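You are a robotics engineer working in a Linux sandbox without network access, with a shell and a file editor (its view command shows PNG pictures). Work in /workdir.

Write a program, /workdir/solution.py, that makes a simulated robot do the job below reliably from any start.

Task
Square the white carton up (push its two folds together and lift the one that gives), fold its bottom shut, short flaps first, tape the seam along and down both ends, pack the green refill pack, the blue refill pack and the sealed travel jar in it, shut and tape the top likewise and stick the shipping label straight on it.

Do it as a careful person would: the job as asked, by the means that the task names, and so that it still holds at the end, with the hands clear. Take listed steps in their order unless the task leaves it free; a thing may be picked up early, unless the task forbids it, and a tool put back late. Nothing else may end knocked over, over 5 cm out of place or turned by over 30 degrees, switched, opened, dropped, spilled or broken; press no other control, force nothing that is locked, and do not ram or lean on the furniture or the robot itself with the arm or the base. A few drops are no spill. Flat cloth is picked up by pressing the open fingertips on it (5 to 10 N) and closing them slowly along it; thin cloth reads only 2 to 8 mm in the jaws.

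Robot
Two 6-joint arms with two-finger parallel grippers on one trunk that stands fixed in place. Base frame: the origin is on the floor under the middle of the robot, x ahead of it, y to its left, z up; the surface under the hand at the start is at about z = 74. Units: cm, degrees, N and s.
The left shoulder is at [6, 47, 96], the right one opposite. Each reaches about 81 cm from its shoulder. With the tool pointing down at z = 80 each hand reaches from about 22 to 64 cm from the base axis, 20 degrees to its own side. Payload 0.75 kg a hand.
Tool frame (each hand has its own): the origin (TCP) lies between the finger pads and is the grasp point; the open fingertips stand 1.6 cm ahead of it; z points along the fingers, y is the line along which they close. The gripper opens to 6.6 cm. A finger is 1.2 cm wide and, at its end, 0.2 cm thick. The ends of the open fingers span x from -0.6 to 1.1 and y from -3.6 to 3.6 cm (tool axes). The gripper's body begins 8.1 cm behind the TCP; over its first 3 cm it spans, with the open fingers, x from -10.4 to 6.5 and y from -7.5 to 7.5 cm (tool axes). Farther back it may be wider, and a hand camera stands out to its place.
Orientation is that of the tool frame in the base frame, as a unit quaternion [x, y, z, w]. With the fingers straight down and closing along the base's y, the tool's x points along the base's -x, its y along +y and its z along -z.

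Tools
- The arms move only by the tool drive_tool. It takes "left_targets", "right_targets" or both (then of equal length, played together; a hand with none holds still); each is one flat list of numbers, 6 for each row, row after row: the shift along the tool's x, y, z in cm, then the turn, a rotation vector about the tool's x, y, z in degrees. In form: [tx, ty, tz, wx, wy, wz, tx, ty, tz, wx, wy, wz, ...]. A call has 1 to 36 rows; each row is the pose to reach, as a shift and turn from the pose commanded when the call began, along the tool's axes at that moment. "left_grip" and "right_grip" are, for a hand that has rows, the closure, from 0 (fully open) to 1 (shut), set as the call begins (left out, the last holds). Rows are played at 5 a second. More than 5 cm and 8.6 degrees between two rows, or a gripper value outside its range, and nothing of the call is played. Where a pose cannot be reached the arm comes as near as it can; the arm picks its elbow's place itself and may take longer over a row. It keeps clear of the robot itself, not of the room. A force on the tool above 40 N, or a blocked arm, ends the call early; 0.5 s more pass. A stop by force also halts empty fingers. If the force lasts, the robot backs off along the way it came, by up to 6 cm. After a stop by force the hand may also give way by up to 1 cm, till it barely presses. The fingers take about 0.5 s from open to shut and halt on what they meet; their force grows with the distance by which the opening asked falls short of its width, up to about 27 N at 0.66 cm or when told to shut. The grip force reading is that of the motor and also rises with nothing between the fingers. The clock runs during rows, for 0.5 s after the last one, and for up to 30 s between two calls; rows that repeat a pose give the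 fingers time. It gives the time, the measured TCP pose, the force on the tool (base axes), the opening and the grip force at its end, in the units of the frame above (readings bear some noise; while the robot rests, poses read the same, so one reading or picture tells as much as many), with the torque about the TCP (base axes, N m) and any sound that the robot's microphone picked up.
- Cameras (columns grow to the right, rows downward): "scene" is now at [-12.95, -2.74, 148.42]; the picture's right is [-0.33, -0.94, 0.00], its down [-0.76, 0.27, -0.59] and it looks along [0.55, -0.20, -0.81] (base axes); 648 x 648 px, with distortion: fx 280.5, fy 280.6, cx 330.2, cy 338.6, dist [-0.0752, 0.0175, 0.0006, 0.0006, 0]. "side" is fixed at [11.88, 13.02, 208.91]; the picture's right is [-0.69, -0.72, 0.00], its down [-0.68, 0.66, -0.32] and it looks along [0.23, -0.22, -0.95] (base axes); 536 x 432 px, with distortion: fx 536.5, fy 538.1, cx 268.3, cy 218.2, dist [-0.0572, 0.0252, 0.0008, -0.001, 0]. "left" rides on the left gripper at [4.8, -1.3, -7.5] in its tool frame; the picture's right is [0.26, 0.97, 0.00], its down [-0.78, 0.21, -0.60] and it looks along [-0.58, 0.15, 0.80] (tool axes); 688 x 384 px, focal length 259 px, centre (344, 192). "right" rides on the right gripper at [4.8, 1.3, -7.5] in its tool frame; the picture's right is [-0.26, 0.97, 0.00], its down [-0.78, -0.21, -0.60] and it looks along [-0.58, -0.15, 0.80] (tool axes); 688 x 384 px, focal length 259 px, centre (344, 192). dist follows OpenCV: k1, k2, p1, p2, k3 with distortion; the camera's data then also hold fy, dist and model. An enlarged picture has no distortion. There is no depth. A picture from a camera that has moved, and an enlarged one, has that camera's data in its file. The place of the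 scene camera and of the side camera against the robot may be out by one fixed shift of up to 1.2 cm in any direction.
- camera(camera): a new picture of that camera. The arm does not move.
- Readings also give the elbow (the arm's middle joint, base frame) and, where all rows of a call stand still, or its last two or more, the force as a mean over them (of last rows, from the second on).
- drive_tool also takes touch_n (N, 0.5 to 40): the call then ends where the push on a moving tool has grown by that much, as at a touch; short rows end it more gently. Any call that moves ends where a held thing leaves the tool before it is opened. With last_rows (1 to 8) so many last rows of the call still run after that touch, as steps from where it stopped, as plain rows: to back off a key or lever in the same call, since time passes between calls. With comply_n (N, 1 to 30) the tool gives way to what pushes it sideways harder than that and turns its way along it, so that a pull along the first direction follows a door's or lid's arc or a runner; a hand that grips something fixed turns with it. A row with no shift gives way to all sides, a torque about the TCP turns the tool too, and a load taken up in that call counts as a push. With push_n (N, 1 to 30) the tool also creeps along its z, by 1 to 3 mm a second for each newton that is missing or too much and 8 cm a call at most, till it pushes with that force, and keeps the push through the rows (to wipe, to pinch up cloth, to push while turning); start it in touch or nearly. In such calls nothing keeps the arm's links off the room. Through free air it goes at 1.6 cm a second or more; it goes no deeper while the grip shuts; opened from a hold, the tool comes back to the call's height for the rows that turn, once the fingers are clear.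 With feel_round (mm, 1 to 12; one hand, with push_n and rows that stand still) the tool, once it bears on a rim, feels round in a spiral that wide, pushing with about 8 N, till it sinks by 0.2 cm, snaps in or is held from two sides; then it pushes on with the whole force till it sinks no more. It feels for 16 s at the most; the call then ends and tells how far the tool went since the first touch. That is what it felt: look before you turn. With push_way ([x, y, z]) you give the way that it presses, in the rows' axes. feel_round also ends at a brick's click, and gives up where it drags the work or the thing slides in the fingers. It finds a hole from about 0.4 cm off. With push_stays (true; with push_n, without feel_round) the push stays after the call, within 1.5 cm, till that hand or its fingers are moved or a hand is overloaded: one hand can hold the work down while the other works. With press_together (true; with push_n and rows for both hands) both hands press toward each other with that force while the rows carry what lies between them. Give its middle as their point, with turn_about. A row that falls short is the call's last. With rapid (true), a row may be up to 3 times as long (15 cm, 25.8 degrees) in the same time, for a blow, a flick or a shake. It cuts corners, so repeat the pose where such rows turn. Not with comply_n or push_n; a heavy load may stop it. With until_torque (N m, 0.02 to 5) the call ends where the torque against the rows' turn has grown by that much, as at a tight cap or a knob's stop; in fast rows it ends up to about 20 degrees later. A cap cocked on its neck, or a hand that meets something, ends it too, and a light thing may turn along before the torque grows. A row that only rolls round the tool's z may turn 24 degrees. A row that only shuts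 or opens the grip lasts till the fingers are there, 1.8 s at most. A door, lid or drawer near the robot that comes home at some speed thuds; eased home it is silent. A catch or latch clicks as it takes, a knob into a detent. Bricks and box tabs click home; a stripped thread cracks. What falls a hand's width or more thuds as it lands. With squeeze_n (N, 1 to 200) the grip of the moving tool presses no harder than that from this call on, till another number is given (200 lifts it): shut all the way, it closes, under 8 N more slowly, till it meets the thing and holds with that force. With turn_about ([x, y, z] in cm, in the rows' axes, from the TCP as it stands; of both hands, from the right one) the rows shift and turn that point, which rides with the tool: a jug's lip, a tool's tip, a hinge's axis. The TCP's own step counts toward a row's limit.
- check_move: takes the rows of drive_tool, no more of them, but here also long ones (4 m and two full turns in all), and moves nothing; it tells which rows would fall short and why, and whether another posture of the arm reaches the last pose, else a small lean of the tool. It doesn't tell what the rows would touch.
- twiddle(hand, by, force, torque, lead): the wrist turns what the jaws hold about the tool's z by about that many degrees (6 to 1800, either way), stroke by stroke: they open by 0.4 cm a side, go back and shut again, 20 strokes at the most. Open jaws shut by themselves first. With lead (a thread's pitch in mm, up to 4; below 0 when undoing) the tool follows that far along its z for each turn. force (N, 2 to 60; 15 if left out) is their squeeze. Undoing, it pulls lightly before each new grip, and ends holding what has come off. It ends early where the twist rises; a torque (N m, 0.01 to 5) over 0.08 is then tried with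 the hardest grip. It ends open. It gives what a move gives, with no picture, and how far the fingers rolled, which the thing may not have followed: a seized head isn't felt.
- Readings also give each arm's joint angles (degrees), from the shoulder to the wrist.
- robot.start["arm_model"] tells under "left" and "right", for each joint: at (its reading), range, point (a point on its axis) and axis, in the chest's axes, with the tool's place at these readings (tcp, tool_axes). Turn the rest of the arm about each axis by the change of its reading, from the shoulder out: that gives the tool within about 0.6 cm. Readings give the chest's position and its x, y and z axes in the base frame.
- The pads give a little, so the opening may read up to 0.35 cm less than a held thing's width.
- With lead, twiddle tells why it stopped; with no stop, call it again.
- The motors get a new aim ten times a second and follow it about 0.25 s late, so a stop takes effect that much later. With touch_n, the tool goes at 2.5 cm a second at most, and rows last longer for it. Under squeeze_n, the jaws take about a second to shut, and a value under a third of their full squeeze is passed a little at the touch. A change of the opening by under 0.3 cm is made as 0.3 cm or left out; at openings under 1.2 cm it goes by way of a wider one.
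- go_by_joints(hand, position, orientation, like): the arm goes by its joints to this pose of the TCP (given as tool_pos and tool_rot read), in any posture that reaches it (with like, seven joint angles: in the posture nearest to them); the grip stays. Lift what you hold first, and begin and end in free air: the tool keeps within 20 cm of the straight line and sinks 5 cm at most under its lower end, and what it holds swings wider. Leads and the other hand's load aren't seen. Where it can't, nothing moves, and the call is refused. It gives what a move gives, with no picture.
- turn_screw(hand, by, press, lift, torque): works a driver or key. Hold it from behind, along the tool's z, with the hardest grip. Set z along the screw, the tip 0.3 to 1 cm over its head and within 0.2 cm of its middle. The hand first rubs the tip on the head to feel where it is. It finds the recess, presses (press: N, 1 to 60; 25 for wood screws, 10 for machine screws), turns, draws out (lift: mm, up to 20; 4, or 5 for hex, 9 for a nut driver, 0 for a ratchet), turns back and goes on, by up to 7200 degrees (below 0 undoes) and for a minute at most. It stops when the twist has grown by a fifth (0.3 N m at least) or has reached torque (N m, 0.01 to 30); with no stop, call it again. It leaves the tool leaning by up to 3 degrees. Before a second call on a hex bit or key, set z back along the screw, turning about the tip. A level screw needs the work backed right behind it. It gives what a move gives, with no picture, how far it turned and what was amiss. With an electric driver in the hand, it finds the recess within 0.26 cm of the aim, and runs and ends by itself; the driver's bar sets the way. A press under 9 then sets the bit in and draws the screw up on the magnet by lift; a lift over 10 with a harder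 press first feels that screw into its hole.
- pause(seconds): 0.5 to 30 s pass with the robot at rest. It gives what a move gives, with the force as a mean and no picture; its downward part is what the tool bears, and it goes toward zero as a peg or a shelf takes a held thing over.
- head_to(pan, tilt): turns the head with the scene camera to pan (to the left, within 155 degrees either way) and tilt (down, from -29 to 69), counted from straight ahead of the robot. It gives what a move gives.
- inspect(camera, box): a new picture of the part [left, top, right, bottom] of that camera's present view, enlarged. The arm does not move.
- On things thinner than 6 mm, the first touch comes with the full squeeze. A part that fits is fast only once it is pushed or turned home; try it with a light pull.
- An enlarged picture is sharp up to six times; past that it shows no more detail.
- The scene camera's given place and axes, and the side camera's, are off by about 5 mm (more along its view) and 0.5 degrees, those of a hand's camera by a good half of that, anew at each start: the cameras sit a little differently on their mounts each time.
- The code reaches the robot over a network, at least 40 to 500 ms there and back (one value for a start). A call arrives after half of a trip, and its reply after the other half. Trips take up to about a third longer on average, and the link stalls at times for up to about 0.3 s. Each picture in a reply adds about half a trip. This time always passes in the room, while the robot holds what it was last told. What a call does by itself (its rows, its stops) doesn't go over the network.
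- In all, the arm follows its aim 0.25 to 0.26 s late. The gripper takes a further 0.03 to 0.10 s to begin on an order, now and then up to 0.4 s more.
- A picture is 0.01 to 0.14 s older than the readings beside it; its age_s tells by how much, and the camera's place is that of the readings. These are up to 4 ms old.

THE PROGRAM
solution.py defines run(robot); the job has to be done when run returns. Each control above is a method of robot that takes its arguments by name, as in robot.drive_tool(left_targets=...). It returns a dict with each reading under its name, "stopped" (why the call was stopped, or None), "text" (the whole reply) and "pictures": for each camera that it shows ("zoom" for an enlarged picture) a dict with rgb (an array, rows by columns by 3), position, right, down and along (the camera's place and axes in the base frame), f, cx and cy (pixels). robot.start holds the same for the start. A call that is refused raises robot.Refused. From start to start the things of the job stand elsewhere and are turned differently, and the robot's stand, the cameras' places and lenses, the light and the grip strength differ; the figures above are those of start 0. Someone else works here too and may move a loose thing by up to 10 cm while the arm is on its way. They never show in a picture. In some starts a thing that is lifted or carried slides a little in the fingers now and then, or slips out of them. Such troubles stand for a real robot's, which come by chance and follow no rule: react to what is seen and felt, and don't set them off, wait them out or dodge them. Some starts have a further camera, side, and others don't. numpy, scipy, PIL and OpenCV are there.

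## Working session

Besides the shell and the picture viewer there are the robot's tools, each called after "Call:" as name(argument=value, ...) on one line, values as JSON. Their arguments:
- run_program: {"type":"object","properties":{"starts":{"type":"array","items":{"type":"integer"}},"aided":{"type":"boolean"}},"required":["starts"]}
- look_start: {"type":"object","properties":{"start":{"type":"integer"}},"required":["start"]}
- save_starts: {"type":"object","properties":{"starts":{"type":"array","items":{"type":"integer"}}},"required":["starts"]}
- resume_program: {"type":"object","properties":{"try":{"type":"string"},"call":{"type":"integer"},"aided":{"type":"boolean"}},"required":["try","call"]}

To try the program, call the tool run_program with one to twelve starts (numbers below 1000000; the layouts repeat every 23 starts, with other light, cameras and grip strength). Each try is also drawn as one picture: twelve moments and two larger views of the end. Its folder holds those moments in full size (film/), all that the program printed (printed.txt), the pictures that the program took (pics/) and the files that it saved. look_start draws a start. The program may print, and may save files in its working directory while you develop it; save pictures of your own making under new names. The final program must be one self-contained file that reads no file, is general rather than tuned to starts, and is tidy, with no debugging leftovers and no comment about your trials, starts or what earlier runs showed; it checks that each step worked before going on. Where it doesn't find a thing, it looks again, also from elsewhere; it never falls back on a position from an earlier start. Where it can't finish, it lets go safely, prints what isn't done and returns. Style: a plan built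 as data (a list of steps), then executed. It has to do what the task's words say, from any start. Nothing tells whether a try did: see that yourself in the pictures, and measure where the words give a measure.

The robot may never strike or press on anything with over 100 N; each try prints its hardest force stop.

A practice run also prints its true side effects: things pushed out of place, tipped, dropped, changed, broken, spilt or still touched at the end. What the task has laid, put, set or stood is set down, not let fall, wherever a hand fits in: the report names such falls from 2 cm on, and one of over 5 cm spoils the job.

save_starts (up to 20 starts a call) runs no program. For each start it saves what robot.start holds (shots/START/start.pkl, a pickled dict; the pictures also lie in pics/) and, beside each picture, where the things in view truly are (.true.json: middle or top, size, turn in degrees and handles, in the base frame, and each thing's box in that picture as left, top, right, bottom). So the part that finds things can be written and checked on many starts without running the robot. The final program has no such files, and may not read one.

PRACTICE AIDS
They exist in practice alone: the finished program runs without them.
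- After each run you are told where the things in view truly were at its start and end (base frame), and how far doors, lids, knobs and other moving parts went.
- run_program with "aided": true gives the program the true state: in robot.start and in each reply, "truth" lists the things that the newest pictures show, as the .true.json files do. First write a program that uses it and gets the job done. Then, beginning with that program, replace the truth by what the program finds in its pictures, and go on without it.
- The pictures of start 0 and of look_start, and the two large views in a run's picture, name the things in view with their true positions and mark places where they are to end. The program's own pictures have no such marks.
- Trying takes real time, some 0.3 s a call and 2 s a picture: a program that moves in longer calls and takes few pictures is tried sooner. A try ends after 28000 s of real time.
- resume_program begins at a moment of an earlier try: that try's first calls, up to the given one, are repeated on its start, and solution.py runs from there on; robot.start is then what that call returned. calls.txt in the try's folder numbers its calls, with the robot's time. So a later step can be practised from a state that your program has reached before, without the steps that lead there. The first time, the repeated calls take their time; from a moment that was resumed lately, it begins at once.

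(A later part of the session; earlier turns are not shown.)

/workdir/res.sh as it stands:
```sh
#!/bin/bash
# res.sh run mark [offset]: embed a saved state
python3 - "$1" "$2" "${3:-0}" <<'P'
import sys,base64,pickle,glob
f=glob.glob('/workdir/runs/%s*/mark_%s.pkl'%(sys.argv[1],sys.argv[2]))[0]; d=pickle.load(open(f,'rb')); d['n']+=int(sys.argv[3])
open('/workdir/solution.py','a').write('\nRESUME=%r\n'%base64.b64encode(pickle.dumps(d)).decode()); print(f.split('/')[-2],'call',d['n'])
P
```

```bash
cd /workdir; ls; ls runs | tail -15; wc -l src/*.py dev/*.py; cat dv.sh; cat dev/s1.py; cat dev/aid.py
```

```text
__pycache__
dev
dry.sh
dv.sh
last.sh
mk.sh
mont.py
pics
res.sh
runs
shots
solution.py
src
start0
tmp
133_start1061
134_start1061
135_start1066
136_start1065
137_start1063
138_start1081
138_start1082
138_start1085
138_start1087
138_start1088
138_start1089
138_start1093
138_start1095
138_start1096
138_start1097
   126 src/a_geo.py
   309 src/b_arm.py
   180 src/c_eye.py
   154 src/d_fit.py
   119 src/d_model.py
   274 src/e_sight.py
   144 src/e_ways.py
   780 src/f_job.py
   195 dev/aid.py
    17 dev/c1.py
     9 dev/draw.py
   100 dev/dry.py
    14 dev/e1.py
    28 dev/e10.py
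    22 dev/e11.py
    24 dev/e12.py
    30 dev/e13.py
    19 dev/e14.py
    21 dev/e15.py
    24 dev/e16.py
    16 dev/e17.py
    15 dev/e18.py
    25 dev/e19.py
    27 dev/e2.py
    17 dev/e20.py
    17 dev/e21.py
    22 dev/e22.py
     8 dev/e23.py
    18 dev/e24.py
    19 dev/e25.py
    36 dev/e26.py
    37 dev/e27.py
    10 dev/e28.py
    33 dev/e29.py
    19 dev/e3.py
    39 dev/e30.py
    39 dev/e31.py
    25 dev/e32.py
    27 dev/e33.py
    21 dev/e34.py
    12 dev/e35.py
    10 dev/e36.py
    16 dev/e37.py
    10 dev/e38.py
    15 dev/e39.py
    33 dev/e4.py
    12 dev/e40.py
    10 dev/e41.py
    16 dev/e42.py
    11 dev/e43.py
    12 dev/e44.py
    13 dev/e45.py
    10 dev/e46.py
    11 dev/e47.py
     9 dev/e48.py
    19 dev/e49.py
    12 dev/e5.py
    15 dev/e50.py
    28 dev/e51.py
    12 dev/e52.py
    11 dev/e53.py
    10 dev/e54.py
     8 dev/e55.py
     6 dev/e56.py
    19 dev/e57.py
    28 dev/e58.py
    30 dev/e6.py
    29 dev/e7.py
    18 dev/e8.py
    18 dev/e9.py
    37 dev/gun0.py
    48 dev/kin.py
    36 dev/lay.py
    72 dev/lib0.py
   161 dev/lib1.py
     4 dev/s1.py
    19 dev/s2.py
     5 dev/s3.py
     4 dev/s4.py
     9 dev/s5.py
     7 dev/see.py
    38 dev/viz.py
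   115 dev/x0.py
    44 dev/x1.py
    17 dev/x2.py
     6 dev/x3.py
  4144 total
#!/bin/bash
# dv.sh steps.py [run mark]
cat src/[a-f]*.py dev/aid.py "$1" > solution.py; python3 -m py_compile solution.py || exit
[ -n "$2" ] && ./res.sh $2 $3
exit 0
CLOSE=[('fold_short_flaps',),('fold_long_flaps',),('take_gun',),('reach_wall',),('tape_left_wall',),('tape_top',),('tape_right_wall',),('put_gun_back',),('check_tape',)]
STEPS=[('survey',),('clear_goods',),('drag_flat',),('square_up',),('stand_up',),*CLOSE,('turn_over',),('spread_flap',),('pack','green pack',-1),('pack','blue pack',1),('pack','jar',0),*CLOSE,('take_label',),('lay_label',),('press_label',)]
LOUD=()
QUIET=1
import pickle,base64,time,json,io,zlib
from PIL import Image
np.set_printoptions(precision=1,suppress=True,linewidth=170)
tell=print
def print(*a):
    if not globals().get('QUIET'): tell(*a)
    with open('log.txt','a') as f: tell(*a,file=f)
class Count:
    def __init__(s,r,n=0): s._r=r; s.n=n; s.start=r.start; s.Refused=r.Refused; s.T={}; s.time=r.start['time']; s.note(r.start)
    def note(s,r):
        s.time=r.get('time',s.time); s.fresh=r.get('truth') or []; s.seen=s.time if s.fresh and r.get('pictures') else None
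        for t in s.fresh: s.T[t['name'].replace('white carton ','')]=dict(t,time=s.time)
    def __getattr__(s,k):
        f=getattr(s._r,k)
        def g(**kw):
            s.n+=1; r=f(**kw); s.note(r)
            ex=[l for l in r.get('text','').split('\n') if 'heard' in l or 'reach' in l]
            if (r.get('stopped') and 'as was asked' not in r['stopped']) or ex: print('   [%d %s]'%(s.n,k),(r.get('stopped') or '').replace('the force on the tool passed its limit','F').replace('stopped in ','')[:70],[e[:110] for e in ex])
            if 0: print('   push',[(h[0],r[h+'_contact_force']) for h in('left','right') if h+'_targets' in kw],[l[:200] for l in r['text'].split('\n') if 'push' in l])
            return r
        return g
def P(T): return '(%.1f %.1f %.1f y%.0f)'%(*spot(T),heading(T))
def rep(j,tag,*arms):
    for a in arms or j.driver.arms: print('  ',tag,a.name[0],'tip',carry(a.pose,TIP),'err',spot(a.pose)-spot(a.aim),'F',a.force,'w',a.gap,'ease %.1f'%a.ease(a.pose))
def truth(j):
    r=j.driver.robot; T={}; j.packs={}
    for c in('scene','side')[:1 if globals().get('QUIET') else 2]:
        try:
            if not globals().get('QUIET') or r.seen!=r.time: r.camera(camera=c)
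        except Exception: continue
        for t in r.fresh:
            T[t['name'].replace('white carton ','')]=t
            if t['name']=='refill pack': j.packs[tuple(t['centre'])]=t
    return T
def snap(j,name,point=None,half=22):
    if point is None: point=spot(j.top) if hasattr(j,'top') else carry(j.flat,(6,0,5))
    v=j.eye.look(point,half); j.k=getattr(j,'k',0)+1; n='v%03d_%s'%(j.k,name); Image.fromarray(np.asarray(v.picture['rgb'])).save(n+'.png')
    meta=dict(pic={k:x for k,x in v.picture.items() if k!='rgb'},fix=j.eye.fix,truth=j.driver.robot.fresh,arms=[(a.name,a.pose,a.gap,a.load) for a in j.driver.arms],state={k:x for k,x in j.__dict__.items() if k in('flat','top','shear','gun','goods','edge','hold')},blocks=j.driver.blocks)
    pickle.dump(meta,open(n+'.pkl','wb')); return v
def angles(T): return ' '.join('%s=%d'%(''.join(x[0] for x in n.split()),t['now']) for n,t in sorted(T.items()) if 'now' in t)
def tube(T):
    """centre, u along front wall, v toward top flaps, shear"""
    g=lambda n:np.array(T[n]['centre']) if n in T else None
    w=[n for n in('left wall','right wall','back wall') if n in T]
    th=T[w[0]]['now'] if w[0]!='back wall' else 180-T[w[0]]['now']; v=-unit(T[w[0]]['axis'])
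    n=[n for n in T if n.endswith('flap') and n.startswith(('front','back'))][0]
    u=unit(T[n]['axis'])*(1 if n.startswith('front')==('top' in n) else -1); e=u*cos(th)+np.cross(u,v)*sin(th)
    M=[c+d for c,d in((g('white carton'),e*7.5+np.cross(u,v)*.175),(g('back wall'),-e*7.5-np.cross(u,v)*.175)) if c is not None]
    if not M: M=[c+d for c,d in((g('left wall'),u*END),(g('right wall'),-u*END)) if c is not None]
    return np.mean(M,0),u,v,th
def true_gun(j,T):
    t=T['blue tape gun']; H=np.array(t['handles'][0]); d=unit(np.array(t['centre'])-H)
    y0=j.right.pose[:3,1] if len(j.right.load) or t['tilt']>3 else np.cross(Z,d); y0=unit(y0-d*(d@y0)); best=None
    for y1 in(y0,-y0):
      for ph in np.arange(-15,15.1,0.25):
        y=spin(d,ph)[:3,:3]@y1; a=d*cos(10.5)-y*sin(10.5); bb=y*cos(10.5)+d*sin(10.5); n=np.cross(a,bb)
        e=wrap(atan(a[1],a[0])-t['yaw'])**2*(a[0]**2+a[1]**2)+(np.degrees(np.arccos(np.clip(n[2],-1,1)))-t['tilt'])**2+0.003*ph*ph+(50 if bb[1]<0 else 0)
        if best is None or e<best[0]: best=(e,a,bb,n)
    e,a,bb,n=best; return frame(H+a*23.15-bb*3.8,n,bb)
def tcar(j):
    T=truth(j)
    try:
        M,u,v,th=tube(T); return M,u,v,th,T
    except Exception: return None,None,None,None,T
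LOG=[]
_play=Driver.play
def play(d,paths,*a,**k):
    r=_play(d,paths,*a,**k)
    for arm in paths:
        if not arm.adrift: LOG.append((arm.name,arm.sent,arm.read,arm.force,np.array(d.reply[arm.name+'_ft_torque']),len(arm.load)))
    if getattr(d,'loud',0): print('     [%d]'%d.robot.n,*['%s tip %s err %s F %s w %.1f'%(a.name[0],carry(inverse(d.ref())@a.pose,TIP),(spot(a.pose)-spot(a.aim))@d.ref()[:3,:3],a.force@d.ref()[:3,:3],a.gap) for a in paths],'' if r else 'STOP')
    return r
Driver.play=play
def loud(j,on=1): j.driver.loud=on; Driver.ref=lambda d:j.top if hasattr(j,'top') else j.flat
class Aided(Job):
    def see_item_from(j,arm,name):
        old=j.goods[name]; r=Job.see_item_from(j,arm,name); print('   v%d hand'%j.keep('hand'),name,P(old),'->',P(j.goods[name]),'q %.2f'%j.quality); return r
    def features(j,*a,**k):
        f=Job.features(j,*a,**k); j.lastview=f.view; j.lastf=f; return f
    def keep(j,name,T=None):
        v=j.lastview; j.k=getattr(j,'k',0)+1; n='v%03d_%s'%(j.k,name); Image.fromarray(np.asarray(v.picture['rgb'])).save(n+'.png')
        meta=dict(pic={k:x for k,x in v.picture.items() if k!='rgb'},fix=j.eye.fix,truth=T,arms=[(a.name,a.pose,a.gap,a.load) for a in j.driver.arms],state={k:x for k,x in j.__dict__.items() if isinstance(x,(np.ndarray,float,int,dict))},blocks=j.driver.blocks)
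        pickle.dump(meta,open(n+'.pkl','wb')); return j.k
    def see_all(j):
        Job.see_all(j); print('edge %.1f %.1f'%(j.edge,j.side_edge),'gun',P(j.gun),'label',P(j.label),[P(g) for g in j.goods.values()])
    def see_item(j,name,*a):
        old=j.goods[name]; m=Job.see_item(j,name,*a)
        if m and not a: print('   moved',name,P(old),P(j.goods[name]))
        return m
    def see_lying(j,*a):
        try: return Job.see_lying(j,*a)
        finally:
            M,u,v,th,T=tcar(j); k=j.keep('lying',T); s=''
            if M is not None: C=M-u*7.5*cos(th); s='true (%.1f %.1f y%.0f) z %.1f sh %.0f'%(C[0],C[1],atan(u[1],u[0]),M[2],th)
            print('   v%d lying'%k,P(j.flat),'sh %.0f q %.2f'%(j.shear,j.quality),s)
    def see_standing(j,*a,**kw):
        try: return Job.see_standing(j,*a,**kw)
        finally:
            M,u,v,th,T=tcar(j); k=j.keep('top',T); s=''
            if M is not None:
                up=v*np.sign(v[2]); u=u*np.sign(u@j.top[:3,0]); O=M+up*WALL; e='bottom' if v[2]<0 else 'top'
                s='true (%.1f %.1f y%.0f) z %.1f tilt %.0f sh %.0f '%(O[0],O[1],atan(u[1],u[0]),O[2],np.degrees(np.arccos(min(1,up[2]))),th)+angles({n:t for n,t in T.items() if e in n})
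            print('   v%d top'%k,P(j.top),'sh %.0f'%j.shear,j.flaps.round(),'q %.2f'%j.quality,s)
def gunrep(j,T,G=None):
    if 'blue tape gun' not in T: return None,'gun unseen'
    G=true_gun(j,T); h=inverse(G)@j.right.pose; g=inverse(j.top)@G
    return G,'grip %s pitch %.0f off %.1f %.1f | roller %s lean %.0f tilt %.1f yaw %.1f'%(spot(h),atan(h[2,2],h[0,2]),np.degrees(np.arcsin(h[0,1])),np.degrees(np.arcsin(h[2,1])),spot(g),atan(-g[0,0],-g[2,0]),np.degrees(np.arcsin(g[2,2])),np.degrees(np.arcsin(g[0,2])))
def shot(j,name,half=22):
    T=truth(j); G,s=gunrep(j,T); j.lastview=j.eye.look(carry(G,(-4,0,0)) if G is not None else spot(j.top),half); j.truegun=G if G is not None else np.eye(4); print('   v%d'%j.keep(name,T),name,s+boxrep(j,T))
Aided.shot=shot
def _sgf(j,arm):
    old=j.gun; r=Job.see_gun_from(j,arm); k=j.keep('hand'); T=truth(j); print('   v%d hand gun'%k,P(old),'->',P(j.gun),'q %.2f'%j.quality,'true',P(true_gun(j,T)) if 'blue tape gun' in T else ''); return r
Aided.see_gun_from=_sgf
def _shg(j,*a):
    try: Job.see_held_gun(j,*a)
    finally:
        T=truth(j); G,s=gunrep(j,T); j.truegun=G if G is not None else np.eye(4); g=j.right.pose@j.hold; h=inverse(j.hold)
        print('   v%d held'%j.keep('held',T),'q %.2f'%j.quality,'err',(spot(g)-spot(j.truegun))@j.top[:3,:3],s)
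Aided.see_held_gun=_shg
def boxrep(j,T):
    try: M,u,v,th=tube(T)
    except Exception: return ''
    up=v*np.sign(v[2]); u=u*np.sign(u@j.top[:3,0]); O=carry(inverse(j.top),M+up*WALL); e='bottom' if v[2]<0 else 'top'
    return ' || box %s y%.0f t%.0f '%(O,wrap(atan(u[1],u[0])-heading(j.top)),np.degrees(np.arccos(min(1,up[2]))))+angles({n:t for n,t in T.items() if e in n and n[0] in 'fb'})
def say(j,k):
    T=truth(j); print(np.round(k,1) if not isinstance(k,str) else k,'fk',spot(inverse(j.top)@j.right.pose@j.hold),gunrep(j,T)[1][5:].replace(' tilt',' t').replace(' yaw',' y')+boxrep(j,T),j.driver.reply['right_ft_torque'][0])
Aided.say=say
def items(j,T=None):
    T=truth(j); out=[]
    for t in list(j.packs.values())+[T[n] for n in T if 'jar' in n]:
        c=carry(inverse(j.top),t['centre'])
        if abs(c[0])<16 and abs(c[1])<12: out.append('%s y%.0f t%.0f'%(c,wrap(t['yaw']-heading(j.top),180),t.get('tilt',0)))
    return ' | '.join(sorted(set(out)))+boxrep(j,T)
def _sp(j,name,place):
    r=Job.see_packed(j,name,place); print('   v%d'%j.keep('peek'),name,'q %.2f'%j.quality,r is not None and P(r),'true',items(j)); return r
Aided.see_packed=_sp
def _st(j,*a):
    try: return Job.see_taped(j,*a)
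    finally:
        T=truth(j); f=j.lastf; print('   v%d taped'%j.keep('taped',T),P(j.top),'q %.2f'%f.quality(posed(j.top,TAPED_MODEL)),j.tape_end(f,j.top,SEAM_TAPE)[0],boxrep(j,T))
Aided.see_taped=_st
def _ss(j):
    r=Job.see_seam(j); T=truth(j); print('   v%d seam'%j.keep('seam',T),P(j.top),'q %.2f laid %.1f'%(j.quality,r),boxrep(j,T)); return r
Aided.see_seam=_ss
def _sw(j,arm):
    r=Job.see_wall_tape(j,arm); print('   v%d wall'%j.keep('wall'),arm.name,r); return r
Aided.see_wall_tape=_sw
def _sc(j,a):
    r=Job.see_carried(j,a); M,u,v,th,T=tcar(j); print('   v%d carried'%j.keep('carried',T),'q %.2f'%j.quality,spot(inverse(a)@r),turn_of(inverse(a)@r),'true',None if M is None else (carry(inverse(a),M+3*v*np.sign(v[2])),v@a[:3,:3]*57)); return r
Aided.see_carried=_sc
def labrep(j,T):
    t=T.get('shipping label')
    if not t: return 'label unseen'
    try:
        M,u,v,th=tube(T); up=v*np.sign(v[2]); u=u*np.sign(u@j.top[:3,0]); top=frame(M+up*WALL,up,np.cross(up,u))
    except Exception: top=j.top
    return 'true %s yaw %.1f tilt %s z %s'%(carry(inverse(top),t['centre']),wrap(t['yaw']+90-heading(top),180),t['tilt'],t['foot_top_z'])
def _shl(j,l):
    r=Job.see_held_label(j,l); T=truth(j); print('   v%d held label'%j.keep('label',T),'q %.2f'%j.quality,P(inverse(l)@r),labrep(j,T)); return r
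Aided.see_held_label=_shl
def say_label(j,s):
    T=truth(j); print('   v%d stuck'%j.keep('stuck',T),P(inverse(j.top)@s),'q %.2f'%j.lastf.quality(posed(s,STUCK_LABEL_MODEL)),labrep(j,T))
def _pl(j):
    try: Job.press_label(j)
    finally:
        if hasattr(j,'stuck'): say_label(j,j.stuck)
Aided.press_label=_pl
def note_(j,tag):
    M,u,v,th,T=tcar(j); print('    ',tag,M,th,*[(a.name[0],carry(inverse(j.flat)@a.pose,TIP),a.force) for a in j.driver.arms])
Aided.note_=note_
def mark(j,i):
    r=j.driver.robot; keep=j.calibration.sightings,j.eye.whole; j.driver.robot=j.eye.robot=None; j.calibration.sightings=[]
    w=j.eye.whole=View(dict(j.eye.whole.picture,rgb=np.zeros((648,648,3),np.uint8)),j.eye.fix); reply=j.driver.reply; j.driver.reply={k:x for k,x in reply.items() if k not in('pictures','truth')}
    own=lambda o:{k:x for k,x in o.__dict__.items() if k not in('driver','eye','calibration','left','right','arms','whole','robot','sightings','touches') and not isinstance(x,(View,Arm,Features))}
    st=dict(n=r.n,i=i,job=own(j),driver=own(j.driver),left=own(j.left),right=own(j.right),eye=own(j.eye),pic={k:x for k,x in w.picture.items() if k!='rgb'})
    pickle.dump(st,open('mark_%s.pkl'%i,'wb')); j.driver.robot=j.eye.robot=r; j.calibration.sightings,j.eye.whole=keep; j.driver.reply=reply
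def begin(robot,cls):
    if 'RESUME' not in globals(): return cls(Count(robot)),0
    st=pickle.loads(base64.b64decode(RESUME)); r=Count(robot,st['n']); j=cls.__new__(cls); j.__dict__.update(st['job'])
    d=j.driver=Driver.__new__(Driver); d.__dict__.update(st['driver']); d.robot=r; d.left,d.right=d.arms=j.left,j.right=Arm('left'),Arm('right'); j.left.__dict__.update(st['left']); j.right.__dict__.update(st['right'])
    e=j.eye=Eye.__new__(Eye); e.__dict__.update(st['eye']); e.robot=r; e.whole=View(dict(st['pic'],rgb=np.zeros((648,648,3),np.uint8)),e.fix); j.calibration=Calibration(d,e)
    d.blocks={n:b if isinstance(b,list) else [b] for n,b in d.blocks.items()}
    if 'gun' in d.blocks: j.set_gun(j.gun)
    if 'sag' not in st['left']: j.left.sag=j.right.sag=vec(0,.55,.35,0,0,0)
    return j,st['i']
def run(robot):
    j,i0=begin(robot,Aided); loud(j,0)
    for i,(name,*args) in list(enumerate(STEPS))[i0:]:
        t0=time.process_time(); loud(j,name in globals().get('LOUD',()))
        try: (getattr(j,name) if hasattr(j,name) else lambda *a:globals()[name](j,*a))(*args)
        except Exception as e:
            import traceback; m=('TROUBLE',i,name,args,repr(e),[(f.name,f.lineno) for f in traceback.extract_tb(e.__traceback__)[1:]][-4:],'call',j.driver.robot.n); print(*m)
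            if globals().get('QUIET'): tell(*m)
            rep(j,'at'); snap(j,'trouble',point=None if hasattr(j,'flat') else vec(40,0,74),half=35); return
        mark(j,i+1); print('#%d %s done: call %d t=%.0f cpu %.0f margin %.1f rss %d'%(i+1,name,j.driver.robot.n,j.driver.robot.time,time.process_time()-t0,getattr(j,'margin',0),__import__('resource').getrusage(0).ru_maxrss//1024))
```

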